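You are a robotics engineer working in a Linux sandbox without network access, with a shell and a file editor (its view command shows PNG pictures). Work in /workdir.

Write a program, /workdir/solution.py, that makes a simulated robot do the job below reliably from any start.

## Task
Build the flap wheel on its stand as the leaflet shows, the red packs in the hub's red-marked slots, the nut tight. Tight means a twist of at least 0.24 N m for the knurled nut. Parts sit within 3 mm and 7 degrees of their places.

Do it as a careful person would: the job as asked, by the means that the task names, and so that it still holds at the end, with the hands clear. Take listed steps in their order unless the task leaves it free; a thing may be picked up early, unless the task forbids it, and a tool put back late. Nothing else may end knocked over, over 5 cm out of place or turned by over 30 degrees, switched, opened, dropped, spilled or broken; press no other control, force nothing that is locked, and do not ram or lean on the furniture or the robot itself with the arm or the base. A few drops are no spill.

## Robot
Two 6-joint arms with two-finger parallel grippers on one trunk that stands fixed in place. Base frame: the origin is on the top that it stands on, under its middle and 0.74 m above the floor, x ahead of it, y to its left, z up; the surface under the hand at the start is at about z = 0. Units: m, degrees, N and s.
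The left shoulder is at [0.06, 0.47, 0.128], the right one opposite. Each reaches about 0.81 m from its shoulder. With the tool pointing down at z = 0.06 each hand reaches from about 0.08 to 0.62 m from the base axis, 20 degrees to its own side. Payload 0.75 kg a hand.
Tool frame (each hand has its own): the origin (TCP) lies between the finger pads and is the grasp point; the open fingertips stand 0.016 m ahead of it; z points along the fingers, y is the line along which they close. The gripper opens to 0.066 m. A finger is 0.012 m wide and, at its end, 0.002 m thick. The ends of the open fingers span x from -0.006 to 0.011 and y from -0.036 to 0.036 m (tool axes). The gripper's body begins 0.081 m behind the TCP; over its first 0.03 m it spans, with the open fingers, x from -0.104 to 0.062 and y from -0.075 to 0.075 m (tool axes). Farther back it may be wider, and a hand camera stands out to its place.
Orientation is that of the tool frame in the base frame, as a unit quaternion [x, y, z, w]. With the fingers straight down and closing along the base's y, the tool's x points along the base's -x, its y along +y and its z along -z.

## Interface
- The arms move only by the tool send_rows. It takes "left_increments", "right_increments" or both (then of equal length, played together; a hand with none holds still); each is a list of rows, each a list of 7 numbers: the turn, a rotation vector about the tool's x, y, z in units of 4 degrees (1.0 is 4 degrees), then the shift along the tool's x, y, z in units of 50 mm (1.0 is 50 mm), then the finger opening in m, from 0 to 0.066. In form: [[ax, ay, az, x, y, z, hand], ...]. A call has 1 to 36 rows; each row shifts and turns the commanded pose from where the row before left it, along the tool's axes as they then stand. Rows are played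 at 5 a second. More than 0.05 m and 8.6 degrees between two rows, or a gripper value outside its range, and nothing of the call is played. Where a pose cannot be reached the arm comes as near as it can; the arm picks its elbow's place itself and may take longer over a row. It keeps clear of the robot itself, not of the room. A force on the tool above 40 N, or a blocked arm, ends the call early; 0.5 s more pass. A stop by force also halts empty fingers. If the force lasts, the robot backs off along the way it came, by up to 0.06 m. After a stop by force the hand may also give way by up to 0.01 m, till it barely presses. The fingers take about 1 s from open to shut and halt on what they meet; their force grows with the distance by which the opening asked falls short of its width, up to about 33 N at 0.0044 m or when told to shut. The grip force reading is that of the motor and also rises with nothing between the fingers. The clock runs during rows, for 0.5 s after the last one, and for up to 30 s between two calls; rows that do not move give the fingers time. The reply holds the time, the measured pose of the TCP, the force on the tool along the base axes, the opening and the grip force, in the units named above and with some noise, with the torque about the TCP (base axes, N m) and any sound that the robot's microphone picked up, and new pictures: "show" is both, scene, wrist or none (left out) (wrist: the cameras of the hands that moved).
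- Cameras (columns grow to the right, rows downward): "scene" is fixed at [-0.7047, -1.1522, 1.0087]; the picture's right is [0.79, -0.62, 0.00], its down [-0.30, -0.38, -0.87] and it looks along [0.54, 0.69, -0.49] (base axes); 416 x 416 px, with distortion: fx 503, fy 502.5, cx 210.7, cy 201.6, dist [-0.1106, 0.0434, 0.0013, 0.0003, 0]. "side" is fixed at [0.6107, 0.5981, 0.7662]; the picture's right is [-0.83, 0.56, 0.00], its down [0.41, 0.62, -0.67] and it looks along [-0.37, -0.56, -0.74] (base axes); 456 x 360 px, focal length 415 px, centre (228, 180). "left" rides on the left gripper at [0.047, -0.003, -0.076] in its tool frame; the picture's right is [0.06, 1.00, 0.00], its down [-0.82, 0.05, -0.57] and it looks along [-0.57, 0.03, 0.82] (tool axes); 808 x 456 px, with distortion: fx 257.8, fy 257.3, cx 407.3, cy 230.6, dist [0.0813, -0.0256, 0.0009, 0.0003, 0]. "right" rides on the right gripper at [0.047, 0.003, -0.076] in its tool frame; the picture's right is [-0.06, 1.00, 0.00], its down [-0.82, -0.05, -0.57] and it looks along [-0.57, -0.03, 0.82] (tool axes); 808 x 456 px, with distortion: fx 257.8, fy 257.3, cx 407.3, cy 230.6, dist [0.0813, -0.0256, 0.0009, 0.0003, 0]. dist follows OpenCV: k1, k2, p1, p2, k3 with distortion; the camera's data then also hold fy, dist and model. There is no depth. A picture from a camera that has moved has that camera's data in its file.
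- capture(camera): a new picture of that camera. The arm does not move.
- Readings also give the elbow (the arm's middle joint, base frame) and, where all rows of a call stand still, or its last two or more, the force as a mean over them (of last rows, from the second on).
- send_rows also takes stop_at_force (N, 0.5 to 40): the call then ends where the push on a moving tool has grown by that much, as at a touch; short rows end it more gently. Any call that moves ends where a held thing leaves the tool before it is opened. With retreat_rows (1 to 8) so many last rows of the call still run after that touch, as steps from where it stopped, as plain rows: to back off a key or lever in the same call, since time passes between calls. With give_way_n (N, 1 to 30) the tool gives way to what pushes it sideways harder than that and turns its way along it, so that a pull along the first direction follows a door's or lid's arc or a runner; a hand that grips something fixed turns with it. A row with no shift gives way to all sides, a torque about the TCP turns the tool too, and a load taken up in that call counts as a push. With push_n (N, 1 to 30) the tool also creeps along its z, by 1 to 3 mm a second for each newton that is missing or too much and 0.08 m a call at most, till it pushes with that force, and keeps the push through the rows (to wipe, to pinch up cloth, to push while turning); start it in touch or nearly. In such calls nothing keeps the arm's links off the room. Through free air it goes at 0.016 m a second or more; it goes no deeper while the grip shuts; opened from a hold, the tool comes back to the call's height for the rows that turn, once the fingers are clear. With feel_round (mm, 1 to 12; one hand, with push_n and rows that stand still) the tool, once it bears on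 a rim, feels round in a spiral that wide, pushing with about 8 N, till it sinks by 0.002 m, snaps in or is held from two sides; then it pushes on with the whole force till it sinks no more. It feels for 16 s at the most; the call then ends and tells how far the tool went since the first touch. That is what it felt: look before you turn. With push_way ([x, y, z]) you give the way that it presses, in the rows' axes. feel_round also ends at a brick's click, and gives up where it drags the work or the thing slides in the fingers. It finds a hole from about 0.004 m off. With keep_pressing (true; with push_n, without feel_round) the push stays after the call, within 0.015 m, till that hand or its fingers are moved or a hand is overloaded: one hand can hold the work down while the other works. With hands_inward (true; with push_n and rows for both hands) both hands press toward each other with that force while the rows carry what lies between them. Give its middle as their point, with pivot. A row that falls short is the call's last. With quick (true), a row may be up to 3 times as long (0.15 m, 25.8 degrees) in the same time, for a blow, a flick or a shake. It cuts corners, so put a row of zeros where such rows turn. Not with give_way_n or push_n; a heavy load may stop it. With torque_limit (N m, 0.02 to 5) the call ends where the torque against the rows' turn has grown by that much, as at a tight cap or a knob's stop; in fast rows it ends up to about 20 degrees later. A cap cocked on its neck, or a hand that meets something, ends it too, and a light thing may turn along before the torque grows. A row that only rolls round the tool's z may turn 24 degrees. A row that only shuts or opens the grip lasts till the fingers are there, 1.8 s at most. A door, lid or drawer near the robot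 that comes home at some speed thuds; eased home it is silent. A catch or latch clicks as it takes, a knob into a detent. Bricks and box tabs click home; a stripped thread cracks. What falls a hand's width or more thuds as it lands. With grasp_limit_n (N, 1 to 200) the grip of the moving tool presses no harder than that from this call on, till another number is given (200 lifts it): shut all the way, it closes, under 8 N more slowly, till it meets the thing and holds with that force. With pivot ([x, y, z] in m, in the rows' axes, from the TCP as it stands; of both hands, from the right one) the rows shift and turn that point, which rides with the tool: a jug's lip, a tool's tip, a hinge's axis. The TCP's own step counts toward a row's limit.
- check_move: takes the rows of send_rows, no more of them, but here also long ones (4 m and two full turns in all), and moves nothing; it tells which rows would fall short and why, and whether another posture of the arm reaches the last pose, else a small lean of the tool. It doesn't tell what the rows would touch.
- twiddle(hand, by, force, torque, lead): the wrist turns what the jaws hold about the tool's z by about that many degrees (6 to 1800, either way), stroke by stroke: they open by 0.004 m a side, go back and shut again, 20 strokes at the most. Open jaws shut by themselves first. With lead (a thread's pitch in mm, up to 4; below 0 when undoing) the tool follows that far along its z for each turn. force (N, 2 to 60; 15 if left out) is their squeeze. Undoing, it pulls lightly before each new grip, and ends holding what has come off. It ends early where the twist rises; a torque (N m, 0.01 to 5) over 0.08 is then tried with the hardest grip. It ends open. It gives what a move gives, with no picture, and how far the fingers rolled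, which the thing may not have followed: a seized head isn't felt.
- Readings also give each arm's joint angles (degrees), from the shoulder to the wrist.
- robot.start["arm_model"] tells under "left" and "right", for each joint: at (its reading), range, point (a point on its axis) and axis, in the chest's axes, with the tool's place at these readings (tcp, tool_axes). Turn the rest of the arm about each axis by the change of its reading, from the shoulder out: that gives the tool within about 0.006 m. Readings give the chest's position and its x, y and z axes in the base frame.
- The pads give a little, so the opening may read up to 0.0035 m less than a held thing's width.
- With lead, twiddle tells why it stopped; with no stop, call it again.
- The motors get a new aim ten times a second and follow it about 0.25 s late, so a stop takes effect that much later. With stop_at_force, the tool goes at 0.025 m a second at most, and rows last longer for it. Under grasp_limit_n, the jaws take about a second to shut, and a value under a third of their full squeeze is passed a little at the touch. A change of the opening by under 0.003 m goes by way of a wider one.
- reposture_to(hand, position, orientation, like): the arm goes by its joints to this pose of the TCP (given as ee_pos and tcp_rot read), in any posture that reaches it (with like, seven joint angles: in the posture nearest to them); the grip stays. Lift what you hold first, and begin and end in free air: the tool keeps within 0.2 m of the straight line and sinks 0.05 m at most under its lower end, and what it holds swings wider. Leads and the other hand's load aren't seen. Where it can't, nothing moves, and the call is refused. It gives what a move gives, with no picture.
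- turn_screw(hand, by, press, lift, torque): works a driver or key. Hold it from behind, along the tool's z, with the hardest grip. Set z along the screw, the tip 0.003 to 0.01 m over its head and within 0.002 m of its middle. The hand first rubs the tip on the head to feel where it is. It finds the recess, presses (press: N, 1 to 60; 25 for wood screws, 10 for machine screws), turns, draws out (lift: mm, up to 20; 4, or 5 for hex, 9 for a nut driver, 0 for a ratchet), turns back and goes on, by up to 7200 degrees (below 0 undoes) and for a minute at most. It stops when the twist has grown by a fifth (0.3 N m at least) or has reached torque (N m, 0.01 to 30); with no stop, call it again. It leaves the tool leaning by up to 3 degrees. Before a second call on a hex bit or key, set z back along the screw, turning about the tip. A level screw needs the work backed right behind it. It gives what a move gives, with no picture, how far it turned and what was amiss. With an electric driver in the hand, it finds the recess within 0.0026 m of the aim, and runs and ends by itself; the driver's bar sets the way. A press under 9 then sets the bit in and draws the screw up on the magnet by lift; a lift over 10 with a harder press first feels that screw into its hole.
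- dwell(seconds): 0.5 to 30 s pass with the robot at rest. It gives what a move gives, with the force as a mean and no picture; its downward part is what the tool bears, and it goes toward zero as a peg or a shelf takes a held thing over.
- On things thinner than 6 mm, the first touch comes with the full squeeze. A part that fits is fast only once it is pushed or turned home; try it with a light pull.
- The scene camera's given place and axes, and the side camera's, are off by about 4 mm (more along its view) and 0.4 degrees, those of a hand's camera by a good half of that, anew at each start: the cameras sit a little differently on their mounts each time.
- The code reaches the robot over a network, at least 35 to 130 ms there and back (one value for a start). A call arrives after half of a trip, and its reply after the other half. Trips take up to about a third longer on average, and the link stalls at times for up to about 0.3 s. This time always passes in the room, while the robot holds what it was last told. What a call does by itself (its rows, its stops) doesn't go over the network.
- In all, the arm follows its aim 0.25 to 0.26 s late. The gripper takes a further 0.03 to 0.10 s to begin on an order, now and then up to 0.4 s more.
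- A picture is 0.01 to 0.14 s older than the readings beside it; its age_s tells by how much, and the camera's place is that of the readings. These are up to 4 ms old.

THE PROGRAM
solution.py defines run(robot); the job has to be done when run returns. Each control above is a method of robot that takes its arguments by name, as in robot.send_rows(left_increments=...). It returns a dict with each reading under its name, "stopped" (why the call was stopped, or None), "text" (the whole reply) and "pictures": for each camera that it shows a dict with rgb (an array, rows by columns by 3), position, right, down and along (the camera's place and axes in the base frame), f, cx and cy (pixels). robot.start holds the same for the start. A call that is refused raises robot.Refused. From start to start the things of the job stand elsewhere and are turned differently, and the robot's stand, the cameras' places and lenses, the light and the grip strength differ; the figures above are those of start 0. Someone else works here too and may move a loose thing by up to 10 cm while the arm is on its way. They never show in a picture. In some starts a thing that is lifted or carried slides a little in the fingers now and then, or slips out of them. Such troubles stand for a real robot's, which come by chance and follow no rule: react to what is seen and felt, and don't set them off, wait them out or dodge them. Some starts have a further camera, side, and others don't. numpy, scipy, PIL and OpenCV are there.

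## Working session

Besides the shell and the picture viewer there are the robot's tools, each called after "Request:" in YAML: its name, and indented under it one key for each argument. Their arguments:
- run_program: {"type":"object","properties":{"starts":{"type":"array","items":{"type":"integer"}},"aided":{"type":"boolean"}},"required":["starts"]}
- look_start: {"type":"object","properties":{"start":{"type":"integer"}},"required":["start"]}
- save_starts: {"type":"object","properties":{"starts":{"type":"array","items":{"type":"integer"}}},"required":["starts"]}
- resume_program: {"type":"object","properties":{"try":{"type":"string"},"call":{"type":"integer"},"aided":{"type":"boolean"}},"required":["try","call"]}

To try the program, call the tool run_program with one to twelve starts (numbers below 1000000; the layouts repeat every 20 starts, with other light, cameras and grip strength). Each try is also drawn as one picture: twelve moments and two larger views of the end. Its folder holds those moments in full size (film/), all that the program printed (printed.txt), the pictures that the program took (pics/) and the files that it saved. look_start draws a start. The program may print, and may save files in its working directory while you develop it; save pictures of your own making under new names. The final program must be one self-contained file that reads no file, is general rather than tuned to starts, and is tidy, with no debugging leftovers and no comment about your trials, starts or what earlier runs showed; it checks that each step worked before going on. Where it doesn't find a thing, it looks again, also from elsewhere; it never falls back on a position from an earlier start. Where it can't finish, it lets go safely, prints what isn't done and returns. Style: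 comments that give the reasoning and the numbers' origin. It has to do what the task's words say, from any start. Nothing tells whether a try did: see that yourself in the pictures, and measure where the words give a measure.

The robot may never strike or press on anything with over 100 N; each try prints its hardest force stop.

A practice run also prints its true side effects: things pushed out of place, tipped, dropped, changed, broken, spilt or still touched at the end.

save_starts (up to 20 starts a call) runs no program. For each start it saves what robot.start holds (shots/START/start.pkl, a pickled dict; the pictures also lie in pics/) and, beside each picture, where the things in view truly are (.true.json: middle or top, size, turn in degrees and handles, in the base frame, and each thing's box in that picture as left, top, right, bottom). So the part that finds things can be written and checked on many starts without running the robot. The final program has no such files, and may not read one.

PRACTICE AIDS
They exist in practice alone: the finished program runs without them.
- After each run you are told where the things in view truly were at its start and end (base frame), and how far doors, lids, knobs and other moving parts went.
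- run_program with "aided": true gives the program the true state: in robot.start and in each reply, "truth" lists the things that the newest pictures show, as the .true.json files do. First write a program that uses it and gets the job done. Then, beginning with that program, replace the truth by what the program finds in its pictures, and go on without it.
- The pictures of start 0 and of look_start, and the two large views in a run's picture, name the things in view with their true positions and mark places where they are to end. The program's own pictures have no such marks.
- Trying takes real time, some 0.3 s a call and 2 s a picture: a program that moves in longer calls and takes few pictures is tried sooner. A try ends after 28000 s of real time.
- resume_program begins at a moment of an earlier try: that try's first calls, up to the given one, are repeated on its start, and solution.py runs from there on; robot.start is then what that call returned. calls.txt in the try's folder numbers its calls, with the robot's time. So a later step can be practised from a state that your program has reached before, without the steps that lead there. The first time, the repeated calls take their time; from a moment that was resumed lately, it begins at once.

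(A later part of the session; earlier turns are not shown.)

```bash
cd /workdir && cat src/d_fit.py src/e_arm.py
```

```text
# ---------------------------------------------------------------- fitting shapes to pictures

def scan(edges, T, shifts, blur=1.5):
    """How well the picture bears out the edges, for each of many shifts in the camera's frame."""
    if len(edges) < 8:
        return np.zeros(len(shifts))
    view = edges.view
    some = np.unique(np.linspace(0, len(edges) - 1, 120).astype(int))
    normal, cue = edges.layout(T)[1][some].astype(np.float32), edges.cue[some]
    uv = view.project((apply(T, edges.P[some])[None] + np.asarray(shifts)[:, None]).astype(np.float32))
    px = np.clip(np.rint(uv), 0, view.size - 1).astype(int)
    low, high = np.maximum(px.min((0, 1)) - 8, 0), px.max((0, 1)) + 9
    soft = cv2.GaussianBlur(view.soft[low[1]:high[1], low[0]:high[0]], (0, 0), blur)
    scale = (blur / 8 / (25 + soft.mean(2)))[..., None]
    du, dv = ((cv2.Sobel(soft, -1, *d) * scale)[px[..., 1] - low[1], px[..., 0] - low[0]] for d in ((1, 0), (0, 1)))
    across, lengthwise = du * normal[:, :1] + dv * normal[:, 1:], du * normal[:, 1:] - dv * normal[:, :1]
    size = np.where(cue == ANY, np.linalg.norm(across, axis=2), (across * CUES[cue]).sum(2))
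    size = np.maximum(size - np.linalg.norm(lengthwise, axis=2), 0)
    return np.where(view.free(uv), size / (size + 0.08), 0.15).mean(1)


def seek(views, shape, T, turns, shifts, blur=1.5, keep=1):
    """The likeliest poses near T: turned about its own axes, shifted along the base's."""
    found = []
    for vec in turns:
        there, score = T @ pose(turn(vec)), 0
        for view in views:
            seen = view.back @ there
            score = score + scan(Edges(view, shape, seen), seen, shifts @ view.back[:3, :3].T, blur)
        found.append((score.max(), shift(*shifts[score.argmax()]) @ there))
    return [there for _, there in sorted(found, key=lambda pair: -pair[0])[:keep]]


def lattice(*axes):
    """All points of a grid; each axis is given as (half width, step), or as None if it stays at 0."""
    counts = [(int(axis[0] / axis[1] + 1e-6), axis[1]) if axis else (0, 0.0) for axis in axes]
    lines = [np.arange(-n, n + 1) * step for n, step in counts]
    return np.stack(np.meshgrid(*lines, indexing="ij"), -1).reshape(-1, len(lines))


class Fit:
    """Least squares of edge points and a prior over some unknowns x.

    scene(x) lists (view, shape, pose in the camera's frame); shapes of one view hide each other.
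    """

    def __init__(self, scene, sigma, reaches=(5, 3, 2, 1.5), x=None, hidden=None, tags=None):
        sigma = np.asarray(sigma, float)
        x = np.zeros(len(sigma)) if x is None else np.array(x, float)
        self.cov = np.diag(sigma ** 2)
        for reach in reaches:
            items = scene(x)
            blockers = items + (hidden(x) if hidden else [])
            self.edges = [Edges(view, shape, T, [(s, To) for v, s, To in blockers if v is view and To is not T],
                                (tags or {}).get(shape)).match(T, reach) for view, shape, T in items]
            weight = np.concatenate([e.weight for e in self.edges])
            if not len(weight):
                break
            miss = self.misses(scene(x))
            J = np.array([(self.misses(scene(x + d)) - miss) * 100 for d in np.diag(sigma / 100)]).T
            step = np.zeros(len(x))
            for scale in np.array([0.8, 0.5, 0.35, 0.25, 0.25]) * reach:
                # Neighbouring points err together, so each counts as if it were 0.8 px off.
                w = weight / (1 + ((miss + J @ step) / scale) ** 2) ** 2 / 0.8 ** 2
                normal = J.T @ (J * w[:, None]) + np.eye(len(x))
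                step = -np.linalg.solve(normal, J.T @ (w * miss) + x / sigma)
            x = x + step * sigma
            self.cov = np.linalg.inv(normal) * np.outer(sigma, sigma)
        self.x, self.items = x, scene(x)
        self.poses = [T for _, _, T in self.items]
        self.support = [e.support(T) for e, T in zip(self.edges, self.poses)]
        self.quality = [s.sum() / (len(s) + 4) for s in self.support]
        self.overall = sum(s.sum() for s in self.support) / (sum(map(len, self.support)) + 4)

    def misses(self, items):
        return np.concatenate([e.misses(T) for e, (_, _, T) in zip(self.edges, items)])


def fit_pose(views, shape, T, sigma, others=(), reaches=(4, 3, 2, 1.5)):
    """Fits one shape to some views. The result's T is its pose in the base frame."""
    free = np.flatnonzero(sigma)

    def place(x):
        return T @ nudge(np.bincount(free, x, 6))

    blockers = [(view, thing.shape, view.back @ thing.T) for view in views for thing in others]
    fit = Fit(lambda x: [(view, shape, view.back @ place(x)) for view in views], np.array(sigma)[free], reaches,
              hidden=lambda x: blockers)
    fit.T = place(fit.x)
    return fit


# ---------------------------------------------------------------- the arms

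DOWN = pose(np.diag([-1.0, 1.0, -1.0]))
OPEN = 0.066
# Half width of each joint's friction band: a joint only moves once its aim is this far ahead of it.
SLACK = np.array([0.19, 0.62, 0.42, 0.10, 0.24, 0.17]) * DEG
SCATTER = 0.06 * DEG  # a joint that is made to move lands about this far off its aim
ROW_SHIFT, ROW_TURN = 0.05, 4 * DEG  # units of send_rows


def hand_down(position, yaw=0.0, pitch=0.0):
    """A tool pose. At yaw 0 the camera is on the robot's side; pitch swings it over the fingertips."""
    return shift(*position) @ spin(yaw) @ pose(turn((0, pitch, 0))) @ DOWN


def angle_about(axis, a, b):
    return np.arctan2((np.cross(a, b) * axis).sum(-1), (a * b).sum(-1))


class Chain:
    """An arm's kinematics: waist, two parallel pitch joints and a wrist whose three axes meet."""

    def __init__(self, start, hand):
        model = start["arm_model"][hand]
        self.used = np.linalg.norm(model["axis"], axis=1) > 0.5
        self.q0 = np.array(model["at"])[self.used] * DEG
        self.limits = np.array(model["range"])[self.used] * DEG
        self.axes = unit(np.array(model["axis"])[self.used])
        self.points = np.array(model["point"])[self.used] + start["chest position"]
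        self.T0 = pose(Rotation.from_matrix(np.transpose(model["tool_axes"])).as_matrix(),
                       np.add(model["tcp"], start["chest position"]))
        self.shoulder, elbow, wrist = self.points[[1, 2, 4]]
        self.upper, self.fore = np.linalg.norm(elbow - self.shoulder), np.linalg.norm(wrist - elbow)
        self.wrist = apply(inv(self.T0), wrist)
        self.angles0, axes, _ = self.geometry(self.T0)
        self.signs = np.sign((np.array(axes) * self.axes).sum(1))

    def geometry(self, T):
        """The elbow-up posture for tool poses T: six angles, their axes, and the reach left over."""
        arm = T[..., :3, :3] @ self.wrist + T[..., :3, 3] - self.shoulder
        length = np.linalg.norm(arm, axis=-1)
        out = unit(arm * (1, 1, 0))
        across = np.cross(UP, out)
        a, b = self.upper, self.fore
        dip = np.arctan2(-arm[..., 2], (arm * out).sum(-1)) \
            - np.arccos(np.clip((a * a + length ** 2 - b * b) / (2 * a * length), -1, 1))
        bend = np.arccos(np.clip((length ** 2 - a * a - b * b) / (2 * a * b), -1, 1))
        fore = out * np.cos(dip + bend)[..., None] - UP * np.sin(dip + bend)[..., None]
        tool = T[..., :3, 2]
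        hinge = unit(np.cross(fore, tool))
        angles = [np.arctan2(out[..., 1], out[..., 0]), dip, bend, angle_about(fore, across, hinge),
                  angle_about(hinge, fore, tool), angle_about(tool, hinge, T[..., :3, 1])]
        return np.stack(angles, -1), [UP, across, across, fore, hinge, tool], a + b - length

    def joints(self, T):
        return wrap(self.q0 + self.signs * (self.geometry(T)[0] - self.angles0))

    def forward(self, q, jacobian=False):
        T, lines = np.eye(4), []
        for axis, point, angle in zip(self.axes, self.points, q - self.q0):
            lines.append((T[:3, :3] @ axis, apply(T, point)))
            R = turn(axis * angle)
            T = T @ pose(R, point - R @ point)
        T = T @ self.T0
        if not jacobian:
            return T
        axes, points = np.array(lines).transpose(1, 0, 2)
        return T, np.c_[axes, np.cross(axes, T[:3, 3] - points)].T


def error(T, goal):
    """Turn and shift from T to the goal, in the base's axes."""
    return np.r_[turn_vec(goal[:3, :3] @ T[:3, :3].T), goal[:3, 3] - T[:3, 3]]


class Arm:
    """One arm, worked in true poses: the readings, mended by the joints' offsets and the foot's place."""

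    def __init__(self, robot, hand):
        self.robot, self.hand = robot, hand
        self.chain = Chain(robot.start, hand)
        self.side = 1 if hand == "left" else -1
        self.errors, self.offsets, self.base = np.zeros(15), np.zeros(6), np.eye(4)  # what the calibration finds
        self.held = None  # the part in the jaws, with its pose in the tool's frame
        self.barred = []  # poses that the robot would not take
        self.lead = np.zeros(6)  # how far each joint's aim is ahead of it
        self.grip = OPEN
        self.read(robot.start)
        picture = robot.start["pictures"][hand]
        axes = Rotation.from_matrix(np.c_[picture["right"], picture["down"], picture["along"]]).as_matrix()
        self.mount = self.first_mount = inv(self.T) @ pose(axes, picture["position"])

    def read(self, reply):
        """Joint angles come in steps of 0.1 degree; the tool's place, in steps of 0.1 mm, refines them."""
        self.reply = reply
        self.width = reply[self.hand + "_gripper_width"]
        q = np.array(reply[self.hand + "_joint angles"])[self.chain.used] * DEG
        T, J = self.chain.forward(q, True)
        told = pose(Rotation.from_quat(reply[self.hand + "_tcp_rot"]).as_matrix(), reply[self.hand + "_ee_pos"])
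        w = 1 / np.array([0.035 * DEG] * 3 + [0.04 * MM] * 3)
        A = np.vstack([J * w[:, None], np.eye(6) / (0.035 * DEG)])
        self.q = q + np.linalg.lstsq(A, np.r_[error(T, told) * w, np.zeros(6)], rcond=None)[0]

    def tool(self, q):
        return self.base @ self.chain.forward(q + self.offsets)

    @property
    def T(self):
        return self.tool(self.q)

    def joints(self, T):
        return wrap(self.chain.joints(inv(self.base) @ T) - self.offsets)

    def spare(self, T):
        """By how much the arm falls short of being stretched."""
        return self.chain.geometry(inv(self.base) @ T)[2]

    def reaches(self, T):
        """Whether poses can be taken with some reach and some of each joint's range to spare."""
        q, (low, high) = self.joints(T), self.chain.limits.T
        inside = ((q > low + 8 * DEG) & (q < high - 8 * DEG)).all(-1)
        return inside & (self.spare(T) > 12 * MM) & (q[..., 4] > 20 * DEG)

    def refuses(self, T):
        return any(apart(T, B) < 30 * MM and np.linalg.norm(gap(T, B)[:3]) < 14 * DEG for B in self.barred)

    def rows(self, aims):
        poses = [self.chain.forward(q) for q in [self.q + self.lead] + list(aims)]
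        steps = [gap(a, b) / ([ROW_TURN] * 3 + [ROW_SHIFT] * 3) for a, b in zip(poses, poses[1:])]
        return [np.round(np.r_[step, self.grip], 7).tolist() for step in steps]

    def send(self, aims, look=False, **options):
        """Plays joint aims, one a row. True if all were played."""
        before = self.q
        reply = self.robot.send_rows(**{self.hand + "_increments": self.rows(aims)}, **options,
                                     **({"show": "wrist"} if look else {}))
        self.read(reply)
        done = not reply["stopped"] and "out of reach" not in reply["text"]
        # The aim cannot be read back; but in free air no joint stays farther from it than its band.
        self.lead = np.clip(aims[-1] - self.q, -SLACK, SLACK) if done else np.zeros(6)
        return done

    def jaws(self, opening, **options):
        """Moves the fingers alone."""
        self.grip = float(np.clip(opening, 0, OPEN))
        return self.send([self.q + self.lead], **options)

    def solve(self, T):
        """The closed form's posture, with its last 0.3 mm mended by a step of Newton's."""
        q = self.joints(T)
        there, J = self.chain.forward(q + self.offsets, True)
        return q + np.linalg.lstsq(J, error(self.base @ there, T), rcond=1e-3)[0]

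    def straight(self, goal, start=None):
        """Postures along the straight way to a pose."""
        start = self.T if start is None else start
        way = error(start, goal)
        n = int(max(np.linalg.norm(way[3:]) / (10 * MM), np.linalg.norm(way[:3]) / (5 * DEG))) + 1
        return [self.solve(pose(turn(way[:3] * t) @ start[:3, :3], start[:3, 3] + way[3:] * t))
                for t in np.arange(1, n + 1) / n]

    def follow(self, path, pace=30 * MM, **options):
        """Takes the joints along a path, at most `pace` a row, with a soft start and end."""
        path = np.array([self.q] + list(path))
        poses = [self.chain.forward(q) for q in path]
        steps = np.array([gap(a, b) for a, b in zip(poses, poses[1:])])
        rows = np.maximum(np.linalg.norm(steps[:, 3:], axis=1) / pace, np.linalg.norm(steps[:, :3], axis=1) / (7 * DEG))
        along = np.r_[0, np.cumsum(rows + 1e-9)]
        n = int(np.ceil(along[-1])) + 2
        speed = np.minimum(np.minimum(np.arange(1, n + 1), np.arange(n, 0, -1)), 3)
        aims, last, lead = [], self.q, self.lead
        for s in np.cumsum(speed) / speed.sum() * along[-1]:
            q = np.array([np.interp(s, along, column) for column in path.T])
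            lead = np.where(np.abs(q - last) > 0.02 * DEG, np.sign(q - last) * SLACK, lead)
            aims.append(q + lead)
            last = q
        while len(aims) > 35:
            if not self.send(aims[:30], **{k: v for k, v in options.items() if k != "look"}):
                return False
            aims = aims[30:]
        return self.send(aims + aims[-1:], **options)

    def swing(self, q, start=None):
        """Postures along the way on which all joints turn evenly."""
        start = self.q if start is None else start
        return list(np.linspace(start, q, int(np.abs(q - start).max() / (3 * DEG)) + 2)[1:])

    def settle(self, goal, within=(0.5 * DEG, 0.3 * MM, 1.0 * MM), tries=10):
        """Homes in on a pose. Every joint that moves adds its scatter, so as few as possible do."""
        w = 1 / np.repeat(within, (3, 2, 1))
        for n in range(tries + 1):
            T, J = self.chain.forward(self.q + self.offsets, True)
            miss, J = error(self.base @ T, goal) * w, J * w[:, None]
            if max(np.abs(miss).max(), np.hypot(*miss[3:5])) < 1 or n == tries:
                return n
            best = (np.inf, None)
            for code in range(1, 64):
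                chosen = (code >> np.arange(6)) & 1 > 0
                step = np.zeros(6)
                step[chosen] = np.linalg.lstsq(J[:, chosen], miss, rcond=None)[0]
                cost = ((J @ step - miss) ** 2).sum() + ((J[:, chosen] * SCATTER) ** 2).sum()
                best = min(best, (cost, step), key=lambda pair: pair[0])
            step = best[1]
            self.send([self.q + step * 0.9 + np.sign(step) * SLACK * 0.8])
```

```bash
cd /workdir && cat src/f_parts.py src/g_room.py src/i_plan.py
```

```text
# ---------------------------------------------------------------- the parts
# Sizes are those of the parts' visible edges, measured in close pictures from several sides.
# Each frame has its origin in the middle of the underside.

STUD_TOP = 105 * MM
PLATE_TOP = 10 * MM
HUB_HEIGHT, PACK_HEIGHT = 36 * MM, 35 * MM
PACK_RADIUS = 43.65 * MM  # a pack's middle from the spindle, with its root centred in the T-slot
SEAT = dict(flange=30 * MM, hub=38 * MM, red=38 * MM, green=38 * MM, cover=74 * MM, spacer=82 * MM, nut=90 * MM)
HEIGHT = dict(flange=8 * MM, hub=HUB_HEIGHT, red=PACK_HEIGHT, green=PACK_HEIGHT, cover=8 * MM, spacer=8 * MM,
              nut=17 * MM)
WIDTH = dict(flange=58 * MM, hub=55 * MM, red=12 * MM, green=12 * MM, cover=58 * MM, spacer=26 * MM, nut=34 * MM)
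PACKS = ("red", "green")
STEPS = ["flange", "hub"] + ["red"] * 4 + ["green"] * 4 + ["cover", "spacer", "nut"]  # the leaflet's order


def stand_shape():
    s = Shape(3 * MM)
    s.prism(box(-49.8, 49.8, -74.75, 74.75) * MM, 0, 9.4 * MM, DARK)
    s.outline(box(-44.9, -32.6, -45.4, 45.4) * MM, 9.4 * MM, LIGHT, tag=1)  # the label
    for x, y in box(-37.0, 37.0, -62.15, 62.15):
        s.prism(ring(4.97, 6, (x, y)) * MM, 9.4 * MM, 13.2 * MM, LIGHT, rims=(False, True), sides=False)
    s.prism(ring(19.65) * MM, 9.4 * MM, 29 * MM, smooth=True)
    s.prism(box(-6.5, 6.5, -6.5, 6.5) * MM, 29 * MM, 69.6 * MM)
    s.spacing = 2 * MM
    s.prism(ring(3.87, 24) * MM, 69.6 * MM, 102.5 * MM, smooth=True, rims=(False, False))
    s.prism(ring(3.0, 12) * MM, 102.5 * MM, 104.6 * MM, sides=False, rims=(False, True))
    return s.done()


def hub_shape():
    s = Shape(1.6 * MM)
    s.prism(ring(27.65, 64) * MM, 0, HUB_HEIGHT, smooth=True, skip=range(7, 64, 8))
    s.outline(box(-6.95, 6.95, -6.95, 6.95) * MM, HUB_HEIGHT)
    slot = np.array([(27.5, 2.2), (22.47, 2.2), (22.47, 4.55), (14.57, 4.55)]) * MM
    for k in range(8):
        s.outline(turned(np.vstack([slot, slot[::-1] * (1, -1)]), k * np.pi / 4), HUB_HEIGHT, closed=False)
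    for k in range(4):
        s.outline(turned(box(8.55, 13.75, -3.95, 3.95) * MM, k * np.pi / 2), HUB_HEIGHT, RED, tag=1)
    return s.done()


def pack_shape(colour):
    """Along x: the root, its neck, the clamp, and the flaps, whose ragged ends are left out."""
    s = Shape(1.5 * MM)
    s.prism(box(-28.15, -22.1, -3.7, 3.7) * MM, 0, PACK_HEIGHT, DARK)
    s.prism(box(-22.1, -13.9, -1.45, 1.45) * MM, 0, PACK_HEIGHT, DARK, skip=(1, 3), sides=False)
    s.prism(box(-13.9, -7.6, -4.85, 4.85) * MM, 0, PACK_HEIGHT, DARK)
    s.spacing = 2.5 * MM
    s.prism(np.array([(-7.6, -4.6), (27.9, -7.45), (27.9, 7.45), (-7.6, 4.6)]) * MM, 0, PACK_HEIGHT, colour,
            skip=(1, 3), tag=1)
    return s.done()


def disc_shape(radius, hole, height, cue=ANY):
    s = Shape(2 * MM)
    s.prism(ring(radius * MM), 0, height, cue, smooth=True)
    s.outline(ring(hole * MM, 24), height, tag=1)
    return s.done()


def finger_shape(opening):
    """The straight edges of both fingers, in the tool's frame: tip, inner back edge, outer front edge."""
    s = Shape(1.7 * MM)
    for side in (-1, 1):
        for a, b, inward in (((6.5, 0, 16), (0.3, 0, 16), (0, 1, -1)),
                             ((-2.4, 0.26, 13.3), (-17.5, 4.41, -28.2), (1, 1, 0)),
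                             ((8.7, 3.5, 13.6), (15.8, 18.0, -21.2), (-1, -1, 0))):
            a, b = ((np.array(p) * MM + (0, opening / 2, 0)) * (1, side, 1) for p in (a, b))
            s.edge(a, b, -UP, -UP, np.array(inward) * (1, side, 1), DARK)
    return s.done()


# Corners of the convex pieces that make up a finger's outline, in mm from the middle of its pad.
FINGER_PIECES = [[(8.3, 0, 16), (8.3, 2.6, 16), (-1.5, 0, 16), (-30, 7.8, -62), (20, 26, -42), (20, 5, -42)],
                 [(x, y, z) for x, z in ((15.5, -24), (21, -31), (27, -44), (29, -54), (0, -70), (-25, -70))
                  for y in (4.5, 27 if z > -60 else 40)]]

SHAPES = dict(stand=stand_shape(), hub=hub_shape(), red=pack_shape(RED), green=pack_shape(GREEN),
              flange=disc_shape(28.6, 10.9, 8 * MM), cover=disc_shape(28.65, 5.7, 8 * MM, BLUE),
              spacer=disc_shape(12.7, 4.4, 8 * MM, DARK), nut=disc_shape(15.9, 4.4, 17 * MM))


def finger_mask(view, mount, opening):
    mask = np.zeros(view.blocked.shape, np.uint8)
    for side in (-1, 1):
        for piece in FINGER_PIECES:
            P = apply(inv(mount), (np.array(piece) * MM + (0, opening / 2, 0)) * (1, side, 1))
            cv2.fillConvexPoly(mask, cv2.convexHull(np.rint(view.project(P)).astype(np.int32)), 1)
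    return cv2.dilate(mask, np.ones((7, 7), np.uint8)) > 0


def find_mount(view, told, opening):
    """The camera's true place on the hand, from the fingers in its picture. The told one is some mm off."""
    shape, T = finger_shape(opening), inv(told)
    shifts = lattice((9 * MM, 1.5 * MM), (9 * MM, 1.5 * MM), (18 * MM, 2 * MM))
    best = shifts[scan(Edges(view, shape, T), T, shifts, 2.5).argmax()]
    fit = Fit(lambda x: [(view, shape, inv(nudge(x)) @ T)], [0.2 * DEG] * 3 + [2 * MM, 2 * MM, 4 * MM],
              (8, 5, 3, 2, 1.5), np.r_[0, 0, 0, -best])
    return inv(fit.poses[0]), fit.quality[0]


# ---------------------------------------------------------------- the room

def leaflet_shape():
    """An A3 sheet that leans back; the origin is under the middle of its lower edge."""
    s = Shape(10 * MM)
    half, run, rise = 211 * MM, 143 * MM, 266 * MM
    face = unit([-rise, 0, run])
    corners = np.array([(0, half, 0), (0, -half, 0), (run, -half, rise), (run, half, rise)])
    for a, b in zip(corners, np.roll(corners, -1, 0)):
        s.edge(a, b, face, face, corners.mean(0) - (a + b) / 2, LIGHT)
    s.solid(box(0, run + 50 * MM, -half, half), 0, rise)
    A, b = s.solids.pop()
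    s.solids.append((np.vstack([A, face]), np.r_[b, 0]))
    return s.done()


def block_shape(*prisms):
    s = Shape(20 * MM)
    for outline, top in prisms:
        s.prism(outline, 0, top)
    return s.done()


SHAPES.update(leaflet=leaflet_shape(),
              mast=block_shape((ring(0.047, 16), 0.07), (ring(0.036, 16), 0.14), (box(-0.2, 0.02, -0.02, 0.02), 0.6)),
              foot=block_shape((ring(0.105, 8), 0.025), (ring(0.07, 8), 0.16)))
# What is kept clear round a thing, for the doubt about its place; 1.5 mm for anything else.
MARGIN = dict(leaflet=8 * MM, bin=10 * MM, mast=4 * MM, foot=4 * MM)


def skin(low, high, step):
    """Points all over a tapering block; its ends are given as (x0, x1, y0, y1, z) in mm."""
    low, high = np.array(low, float), np.array(high, float)
    size = np.maximum(low, high)[[1, 3]] - np.minimum(low, high)[[0, 2]]
    lines = [np.linspace(0, 1, int(length / step) + 2) for length in (*size, abs(high[4] - low[4]))]
    u = np.stack(np.meshgrid(*lines), -1).reshape(-1, 3)
    u = u[((u == 0) | (u == 1)).any(1)]
    x0, x1, y0, y1, z = (low + u[:, 2:] * (high - low)).T
    return np.c_[x0 + u[:, 0] * (x1 - x0), y0 + u[:, 1] * (y1 - y0), z] * MM


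# The hand in the tool's frame. Fingers: y counts outward from the pad. Body: rail, camera, bracket, wrist.
FINGER = np.vstack([skin((-2, 9, 0, 3, 16), (-17, 17, 0, 19, -24), 4),
                    skin((-17, 18, 0, 20, -25), (-33, 33, 0, 32, -72), 9)])
BODY = np.vstack([skin((-35, 35, -77, 77, -75), (-35, 35, -77, 77, -115), 12),
                  skin((0, 64, -15, 15, -66), (0, 64, -15, 15, -100), 8),
                  skin((-106, 0, -26, 26, -81), (-106, 0, -26, 26, -160), 13),
                  skin((-42, 42, -42, 42, -115), (-42, 42, -42, 42, -240), 20)])
BODY_MARGIN = 4 * MM  # on top of a thing's: a degree's lean moves the hand's body by 2 to 4 mm
TIP = 16 * MM  # the fingertips ahead of the TCP


def fingers(opening):
    one = FINGER + (0, opening / 2, 0)
    return np.vstack([one, one * (1, -1, 1)])


class Thing:
    def __init__(self, kind, T, shape=None):
        self.kind, self.T, self.shape = kind, T, shape or SHAPES[kind]


def clearance(P, things, enough=30 * MM):
    """The room between some points of the base frame and the nearest of the things."""
    for thing in things:
        there = apply(inv(thing.T), P)
        margin = MARGIN.get(thing.kind, 1.5 * MM)
        near = (np.hypot(*there[:, :2].T) < thing.shape.radius + margin + enough) \
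            & (there[:, 2] < thing.shape.height + margin + enough)
        if near.any():
            enough = min(enough, thing.shape.distance(there[near]) - margin)
    return enough


def hand_clearance(T, opening, things):
    body = apply(T, BODY)
    return min(clearance(apply(T, fingers(opening)), things), clearance(body, things) - BODY_MARGIN,
               body[:, 2].min() - 2 * BODY_MARGIN)


# ---------------------------------------------------------------- planning holds and ways

HOVER = 45 * MM  # over a hold on the table; the fingertips then clear the tallest part by 10 mm
LOOSEN = 6 * MM  # by so much the jaws open to let go
# Where the middle of the fingertips goes. Packs are held by the flaps, so far out that the fingers
# fit between two neighbours; flat parts as low as is safe.
TIP_AT = dict(red=(5, 0, 14), green=(5, 0, 14), hub=(0, 0, 13), flange=(0, 0, 1.3), cover=(0, 0, 1.3),
              spacer=(0, 0, 1.3), nut=(0, 0, 2.5))


def raised(T, height):
    return shift(0, 0, height) @ T


def holds(kind, fitting):
    """Ways to hold a part, as (cost, the tool's pose in the part's frame).

    To fit a pack, the camera must be on the side of its root; to fit a round part, the tool must be upright.
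    """
    pack = kind in PACKS
    pitches = (8, 0, 16, -8, 24, -16) if pack else (0,)
    if not fitting:
        pitches = (0, 10, -10, 20, -20, 30, -30)
    yaws = (22.5, 67.5) if kind == "hub" else (0, 180) if pack and not fitting else (0,)
    # The tips' middle is 3 mm off the tool's axis; the nut has to be on that axis to be turned.
    middle = shift(0 if kind == "nut" and fitting else -3 * MM, 0, -TIP)
    return [(abs(pitch - pitches[0]) / 10,
             hand_down((np.array(TIP_AT[kind]) + UP * 5 * abs(np.sin(pitch * DEG))) * MM, yaw * DEG, pitch * DEG) @ middle)
            for pitch in pitches for yaw in yaws]


def alike(kind, T):
    """The poses in which a part looks just as it does at T."""
    count = 1 if kind in PACKS else 4 if kind == "hub" else 24
    return [T @ spin(k * 2 * np.pi / count) for k in range(count)]


def openings(kind):
    return [min(WIDTH[kind] + room, OPEN) for room in (18 * MM, 10 * MM)]


def rate(arm, tool, rise, opening, things):
    """The cost of coming straight down on a pose, or None if that cannot be done."""
    if not arm.reaches(np.array([tool, raised(tool, rise)])).all() or arm.refuses(tool):
        return None
    room = np.inf
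    for height in np.linspace(0, rise, 4):
        room = min(room, hand_clearance(raised(tool, height), opening, things))
        if room < 0:
            return None
    spare = arm.spare(raised(tool, rise))
    return 2 * np.exp(-room / (6 * MM)) + 2 * np.exp(-spare / (20 * MM)) + abs(arm.joints(tool)[5]) / 6


def best_way(arm, poses, hold, rise, widths, things):
    """The cheapest (cost, part's pose, opening) among some poses of a part, for one way to hold it."""
    found = []
    for n, opening in enumerate(widths):
        for T in poses:
            cost = rate(arm, T @ hold, rise, opening, things)
            if cost is not None:
                found.append((cost + n, T, opening))
        if found:
            return min(found, key=lambda way: way[0])
    return None


def route(arm, goal, things):
    """Postures that lead to a pose: up, across with all joints turning evenly, and down. The lowest clear one."""
    def lifted(T, z):
        """Straight up from T; nearer to the shoulder, where that would be out of reach."""
        T = raised(T, max(z - T[2, 3], 0))
        inward = unit((arm.chain.shoulder - T[:3, 3]) * (1, 1, 0))
        while arm.spare(T) < 5 * MM:
            T = shift(*inward * 5 * MM) @ T
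        return T

    def room(q, above_parts):
        T = arm.tool(q)
        P = np.vstack([fingers(max(arm.width, arm.grip))] + ([apply(arm.held.T, arm.held.shape.P)] if arm.held else []))
        P, body = apply(T, P), apply(T, BODY)
        # A part may have been moved to where it is not known to be, so the way across clears the tallest.
        floor = P[:, 2].min() - HUB_HEIGHT + 6 * MM if above_parts else np.inf
        return min(clearance(P, things), clearance(body, things) - BODY_MARGIN, floor)

    start, tried = arm.T, []
    ends = min(room(arm.q, False), room(arm.solve(goal), False))
    low = min(start[2, 3], goal[2, 3])
    for via in (False, True):
        for z in [low] + [z for z in (0.10, 0.13, 0.16, 0.19, 0.23, 0.28) if z > low + 0.01]:
            a, b = lifted(start, z), lifted(goal, z)
            up, down = arm.straight(a), arm.straight(goal, b)
            stops = [up[-1], arm.solve(b)]
            if via:
                middle = arm.solve(hand_down((0.27, 0.25 * arm.side, max(z, 0.16))))
                stops.insert(1, np.r_[middle[:5], np.mean(stops, 0)[5]])
            across = [q for p, r in zip(stops, stops[1:]) for q in arm.swing(r, p)]
            # Near its ends the way need not be freer than they are.
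            worst = min([room(q, True) - 12 * MM for q in across[::2]]
                        + [room(q, False) - min(ends - 1 * MM, 3 * MM) for q in (up + down)[::2]])
            if worst > 0:
                return up + across + down
            tried.append((worst, up + across + down))
    return max(tried, key=lambda pair: pair[0])[1]
```

```bash
cd /workdir && cat src/h_see.py
```

```text
# ---------------------------------------------------------------- finding things

CELL = 3 * MM
# The bench top within the arms' reach, as a map whose first index runs along x.
MAP = lattice((0.39, CELL), (0.66, CELL)).reshape(261, 441, 2) + (0.33, 0)
PAINT = dict(red=RED, green=GREEN, cover=BLUE)  # all else is grey, from black to white


def table_tint(views):
    """The middle one of the tints that one camera sees on the bench."""
    tints = []
    for view in views:
        uv, seen = view.pixels(lattice((0.18, 0.01), (0.3, 0.01), None) + (0.27, 0, 0))
        px = np.rint(uv[seen]).astype(int)
        tints.append(np.array(view.tint())[:, px[:, 1], px[:, 0]])
    return np.median(np.hstack(tints), 1)


def paint_map(views, paints, z, region=(slice(None),)):
    """For each cell, the share of the views in which a point at height z has one of these colours."""
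    P = np.dstack([MAP[region], np.full(MAP[region].shape[:2], z)]).astype(np.float32)
    hits, seen = np.sum([view.shows(P, paints) for view in views], 0)
    return (hits / (seen + 0.2)).astype(np.float32)


def spots(share, outline, rim, yaws, count, origin=None):
    """The places and headings at which an outline is best filled, and a rim round it is not."""
    half = int((np.linalg.norm(outline, axis=1).max() + rim) / CELL) + 1
    cells = lattice((half, 1), (half, 1)).reshape(2 * half + 1, -1, 2) * CELL
    out = unit(np.roll(outline, -1, 0) - outline) @ [[0, -1], [1, 0]]
    scores = []
    for yaw in yaws:
        beyond = (turned(cells, -yaw) @ out.T - (out * outline).sum(1)).max(2)
        inner, outer = beyond < 0, (beyond > 0) & (beyond < rim)
        scores.append(cv2.filter2D(share, -1, inner / inner.sum() - outer / outer.sum(), borderType=0))
    best, which = np.max(scores, 0), np.argmax(scores, 0)
    found = []
    for _ in range(count):
        i, j = np.unravel_index(best.argmax(), best.shape)
        found.append((best[i, j], shift(*MAP[i, j], 0) @ spin(yaws[which[i, j]])))
        best[np.linalg.norm(MAP - MAP[i, j], axis=2) < 25 * MM] = -1
    return found


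def covered(things, margin):
    """The cells of the map on which these things stand."""
    mask = np.zeros(MAP.shape[:2], np.uint8)
    for thing in things:
        cells = (apply(thing.T, thing.shape.P)[:, :2] - MAP[0, 0]) / CELL
        cv2.fillConvexPoly(mask, cv2.convexHull(np.rint(cells[:, ::-1]).astype(np.int32)), 1)
    return cv2.distanceTransform(1 - mask, cv2.DIST_L2, 3) * CELL <= margin


def in_sight(views, shape, T, others=(), most=4):
    """The views that show a thing best: nearly whole, and from near."""
    worth = []
    for view in views:
        seen = view.back @ T
        points = len(Edges(view, shape, seen, [(thing.shape, view.back @ thing.T) for thing in others]))
        share = view.pixels(apply(T, shape.P))[1].mean()
        worth.append(points * share ** 2 / np.linalg.norm(seen[:3, 3]) if share > 0.4 and points > 12 else 0)
    return [views[i] for i in np.argsort(worth)[::-1][:most] if worth[i] > 0.25 * max(worth)]


def lock_on_stand(view, T, wide):
    """The stand's fit to one view; wide, while the arm's pose is still some degrees in doubt."""
    shape = SHAPES["stand"]
    if wide:
        starts = []
        for flip in (0, np.pi):
            near, = seek([view], shape, T @ spin(flip), lattice(None, None, (12 * DEG, 6 * DEG)),
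                         lattice((44 * MM, 4 * MM), (44 * MM, 4 * MM), (10 * MM, 10 * MM)), 3)
            starts += seek([view], shape, near, lattice((4 * DEG, 4 * DEG), (4 * DEG, 4 * DEG), (3 * DEG, 3 * DEG)),
                           lattice((9 * MM, 3 * MM), (9 * MM, 3 * MM), (12 * MM, 6 * MM)), 2, keep=2)
    else:
        starts = seek([view], shape, T, lattice(None, None, None), lattice((12 * MM, 2 * MM), (12 * MM, 2 * MM), None), 2)
    fits = [fit_pose([view], shape, start, [3 * DEG] * 3 + [10 * MM] * 3, (), (6, 4, 3, 2, 1.5)) for start in starts]
    return max(fits, key=lambda fit: fit.overall)


class Sighting:
    """A thing's pose as one camera saw it, with weights for the six numbers of a miss."""

    def __init__(self, view, thing, fit):
        self.view, self.thing, self.seen = view, thing, fit.poses[0]
        self.used = slice(6 - len(fit.cov), 6)
        # No fit is trusted beyond the lens data and the camera's mount: 0.15 degrees, 0.5 mm.
        floor = np.diag(np.repeat([0.15 * DEG, 0.5 * MM], 3)[self.used] ** 2)
        self.weights = np.linalg.inv(np.linalg.cholesky(fit.cov + floor))


# How far an arm may be off. The hand is told to lie some mm out of place but some degrees askew, so the
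# wrist's joints get most. After the six joints: the foot's tilt and shift, and the camera's turn on the hand.
SPREAD = np.r_[np.array([0.8, 0.5, 0.5, 2.5, 2.5, 2.5, 0.4, 0.4, 0.0]) * DEG, [3 * MM] * 3, [0.2 * DEG] * 3]


def calibrate(arms, views, sightings):
    """Finds the arms' errors, and the things' places on the table, that bear out all sightings."""
    things = list(dict.fromkeys(s.thing for s in sightings))
    starts = [level(thing.T) for thing in things]
    views = list(dict.fromkeys(s.view for s in sightings)), views

    def take(x, some):
        for arm, errors in zip(arms, x[:30].reshape(2, 15)):
            arm.errors, scaled = errors, errors * SPREAD
            foot = shift(*arm.chain.shoulder[:2], 0)
            arm.offsets, arm.base = scaled[:6], foot @ nudge(scaled[6:12]) @ inv(foot)
            arm.mount = pose(turn(scaled[12:])) @ arm.first_mount  # about the TCP, which the fingers have fixed
        for thing, start, (dx, dy, yaw) in zip(things, starts, x[30:].reshape(-1, 3)):
            thing.T = start @ shift(dx * 0.01, dy * 0.01, 0) @ spin(yaw * 2 * DEG)
        for view in some:
            view.update()

    def misses(x):
        take(x, views[0])
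        return np.concatenate([s.weights @ gap(s.seen, s.view.back @ s.thing.T)[s.used] for s in sightings]
                              + [x[:30], x[30:] / 10])

    x = np.r_[arms[0].errors, arms[1].errors, np.zeros(3 * len(things))]
    result = least_squares(misses, x, loss="soft_l1", f_scale=2, max_nfev=8)
    take(result.x, views[1])
    return np.sqrt(np.mean(result.fun ** 2))


def find_stand(arms, views, robot_parts):
    """Finds the stand and, by its sight from all sides, the joints' offsets."""
    share = paint_map(views, [GREY], PLATE_TOP) * ~covered(robot_parts, 30 * MM)
    for _, T in spots(share, box(-50, 50, -75, 75) * MM, 25 * MM, np.arange(-90, 90, 6) * DEG, 6):
        stand, sightings = Thing("stand", T), []
        for view in in_sight(views, stand.shape, T, most=len(views)):
            known = any(s.view.arm is view.arm for s in sightings)
            fit = lock_on_stand(view, stand.T, not known)
            if known and fit.overall < 0.6:
                fit = lock_on_stand(view, stand.T, True)
            if fit.overall > 0.6 and len(fit.edges[0]) > 120:  # true fits reach 0.7 to 0.9, false ones 0.45
                stand.T = stand.T if sightings else fit.T
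                sightings.append(Sighting(view, stand, fit))
                calibrate(arms, views, sightings)
        if all(sum(s.view.arm is arm for s in sightings) >= 2 for arm in arms):
            return stand, sightings
    return None, []


def find_leaflet(views, robot_parts):
    # Where the leaflet stands, no view sees the table.
    hidden = np.clip(1 - 3 * paint_map(views, [TABLE], 0), 0, 1) * paint_map(views, [GREY], 10 * MM)
    hidden *= ~covered(robot_parts, 30 * MM)
    shape, fits = SHAPES["leaflet"], []
    for _, T in spots(hidden, box(0, 0.1, -0.211, 0.211), 30 * MM, np.arange(-45, 46, 3) * DEG, 3):
        T, = seek(views, shape, T, lattice(None, None, (2 * DEG, 2 * DEG)),
                  lattice((20 * MM, 4 * MM), (30 * MM, 5 * MM), None), 3)
        fits.append(fit_pose(views, shape, T, [0, 0, 2 * DEG, 10 * MM, 10 * MM, 0], (), (8, 5, 3)))
    fit = max(fits, key=lambda fit: fit.overall)
    return Thing("leaflet", fit.T), fit.overall


def find_bins(views):
    """The yellow bin, as a block of its height on what is yellow both low down and higher up."""
    yellow = np.minimum(paint_map(views, [YELLOW], 10 * MM), paint_map(views, [YELLOW], 70 * MM)) > 0.4
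    yellow = cv2.morphologyEx(yellow.astype(np.uint8), cv2.MORPH_OPEN, np.ones((5, 5), np.uint8))
    count, labels = cv2.connectedComponents(cv2.dilate(yellow, np.ones((25, 25), np.uint8)))
    bins = []
    for k in range(1, count):
        points = MAP[(labels == k) & (yellow > 0)].astype(np.float32)
        middle, size, angle = cv2.minAreaRect(points)
        shape = block_shape((box(-1, 1, -1, 1) * size / 2, 0.13))
        bins.append(Thing("bin", shift(*middle, 0) @ spin(angle * DEG), shape))
    return bins


def paint_share(views, kind, T):
    """How much of a part's top face shows in its colour."""
    if kind in PACKS:
        P = lattice((15 * MM, 5 * MM), (3 * MM, 3 * MM), None) + (10 * MM, 0, PACK_HEIGHT - 2 * MM)
    else:
        P = np.c_[ring(SHAPES[kind].radius * 0.72, 16), np.full(16, HEIGHT[kind])]
    hits, seen = np.sum([view.shows(apply(T, P), [PAINT.get(kind, GREY)]) for view in views], (0, 2))
    return hits / max(seen, 1)


def lock_on_part(views, kind, T, others, doubt, turns=None):
    """The fit of a part that stands on the table within `doubt` of T."""
    shape = SHAPES[kind]
    if turns is None:
        turns = np.arange(0, 360, 15) if kind in PACKS else np.arange(0, 90, 9) if kind == "hub" else [0]
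    step = max(doubt / 6, 1.5 * MM)
    starts = seek(views, shape, T, np.outer(turns, UP * DEG), lattice((doubt, step), (doubt, step), None), 2, keep=2)
    sigma = [0, 0, 8 * DEG * (len(turns) > 1), 4 * MM, 4 * MM, 0]
    return max((fit_pose(views, shape, start, sigma, others, (4, 3, 2)) for start in starts), key=lambda f: f.overall)


def find_parts(views, wanted, others):
    """Looks for parts of the wanted kinds; the others are things that are known already."""
    taken, found = covered(others, 0), []
    for kind in dict.fromkeys(wanted):
        outline = box(-18, 18, -6, 6) * MM if kind in PACKS else ring(SHAPES[kind].radius, 16)
        share = paint_map(views, [PAINT.get(kind, GREY)], HEIGHT[kind] * (0.9 if kind in PACKS else 1)) * ~taken
        yaws = np.arange(0, 180, 30) * DEG if kind in PACKS else [0]
        for score, T in spots(share, outline, 9 * MM, yaws, wanted.count(kind) + 4):
            near = [thing for thing in others if apart(thing.T, T) < thing.shape.radius + 0.15]
            best = in_sight(views, SHAPES[kind], T, near, 3)
            if score > 0.15 and best:
                fit = lock_on_part(best, kind, T, near, 18 * MM if kind in PACKS else 9 * MM)
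                found.append((fit.overall * np.sqrt(score * paint_share(best, kind, fit.T)), Thing(kind, fit.T)))
    parts, wanted = [], list(wanted)
    for worth, part in sorted(found, key=lambda pair: -pair[0]):
        core = apply(part.T, (part.shape.P + UP * part.shape.height / 2) / 2)
        if part.kind in wanted and worth > 0.24 and clearance(core, parts + others) > -2 * MM:
            parts.append(part)
            wanted.remove(part.kind)
    return parts


def sight_parts(views, parts, others):
    """Each part's place in each view that shows it well, for the calibration."""
    sightings = []
    for part in parts:
        near = [thing for thing in others + parts
                if thing is not part and apart(thing.T, part.T) < thing.shape.radius + 0.1]
        for view in in_sight(views, part.shape, part.T, near, 6):
            T, = seek([view], part.shape, part.T, [UP * 0], lattice((9 * MM, 1.5 * MM), (9 * MM, 1.5 * MM), None))
            fit = fit_pose([view], part.shape, T, [0, 0, 0, 5 * MM, 5 * MM, 5 * MM], near, (3, 2, 1.5))
            if fit.overall > 0.5:
                sightings.append(Sighting(view, part, fit))
    return sightings
```

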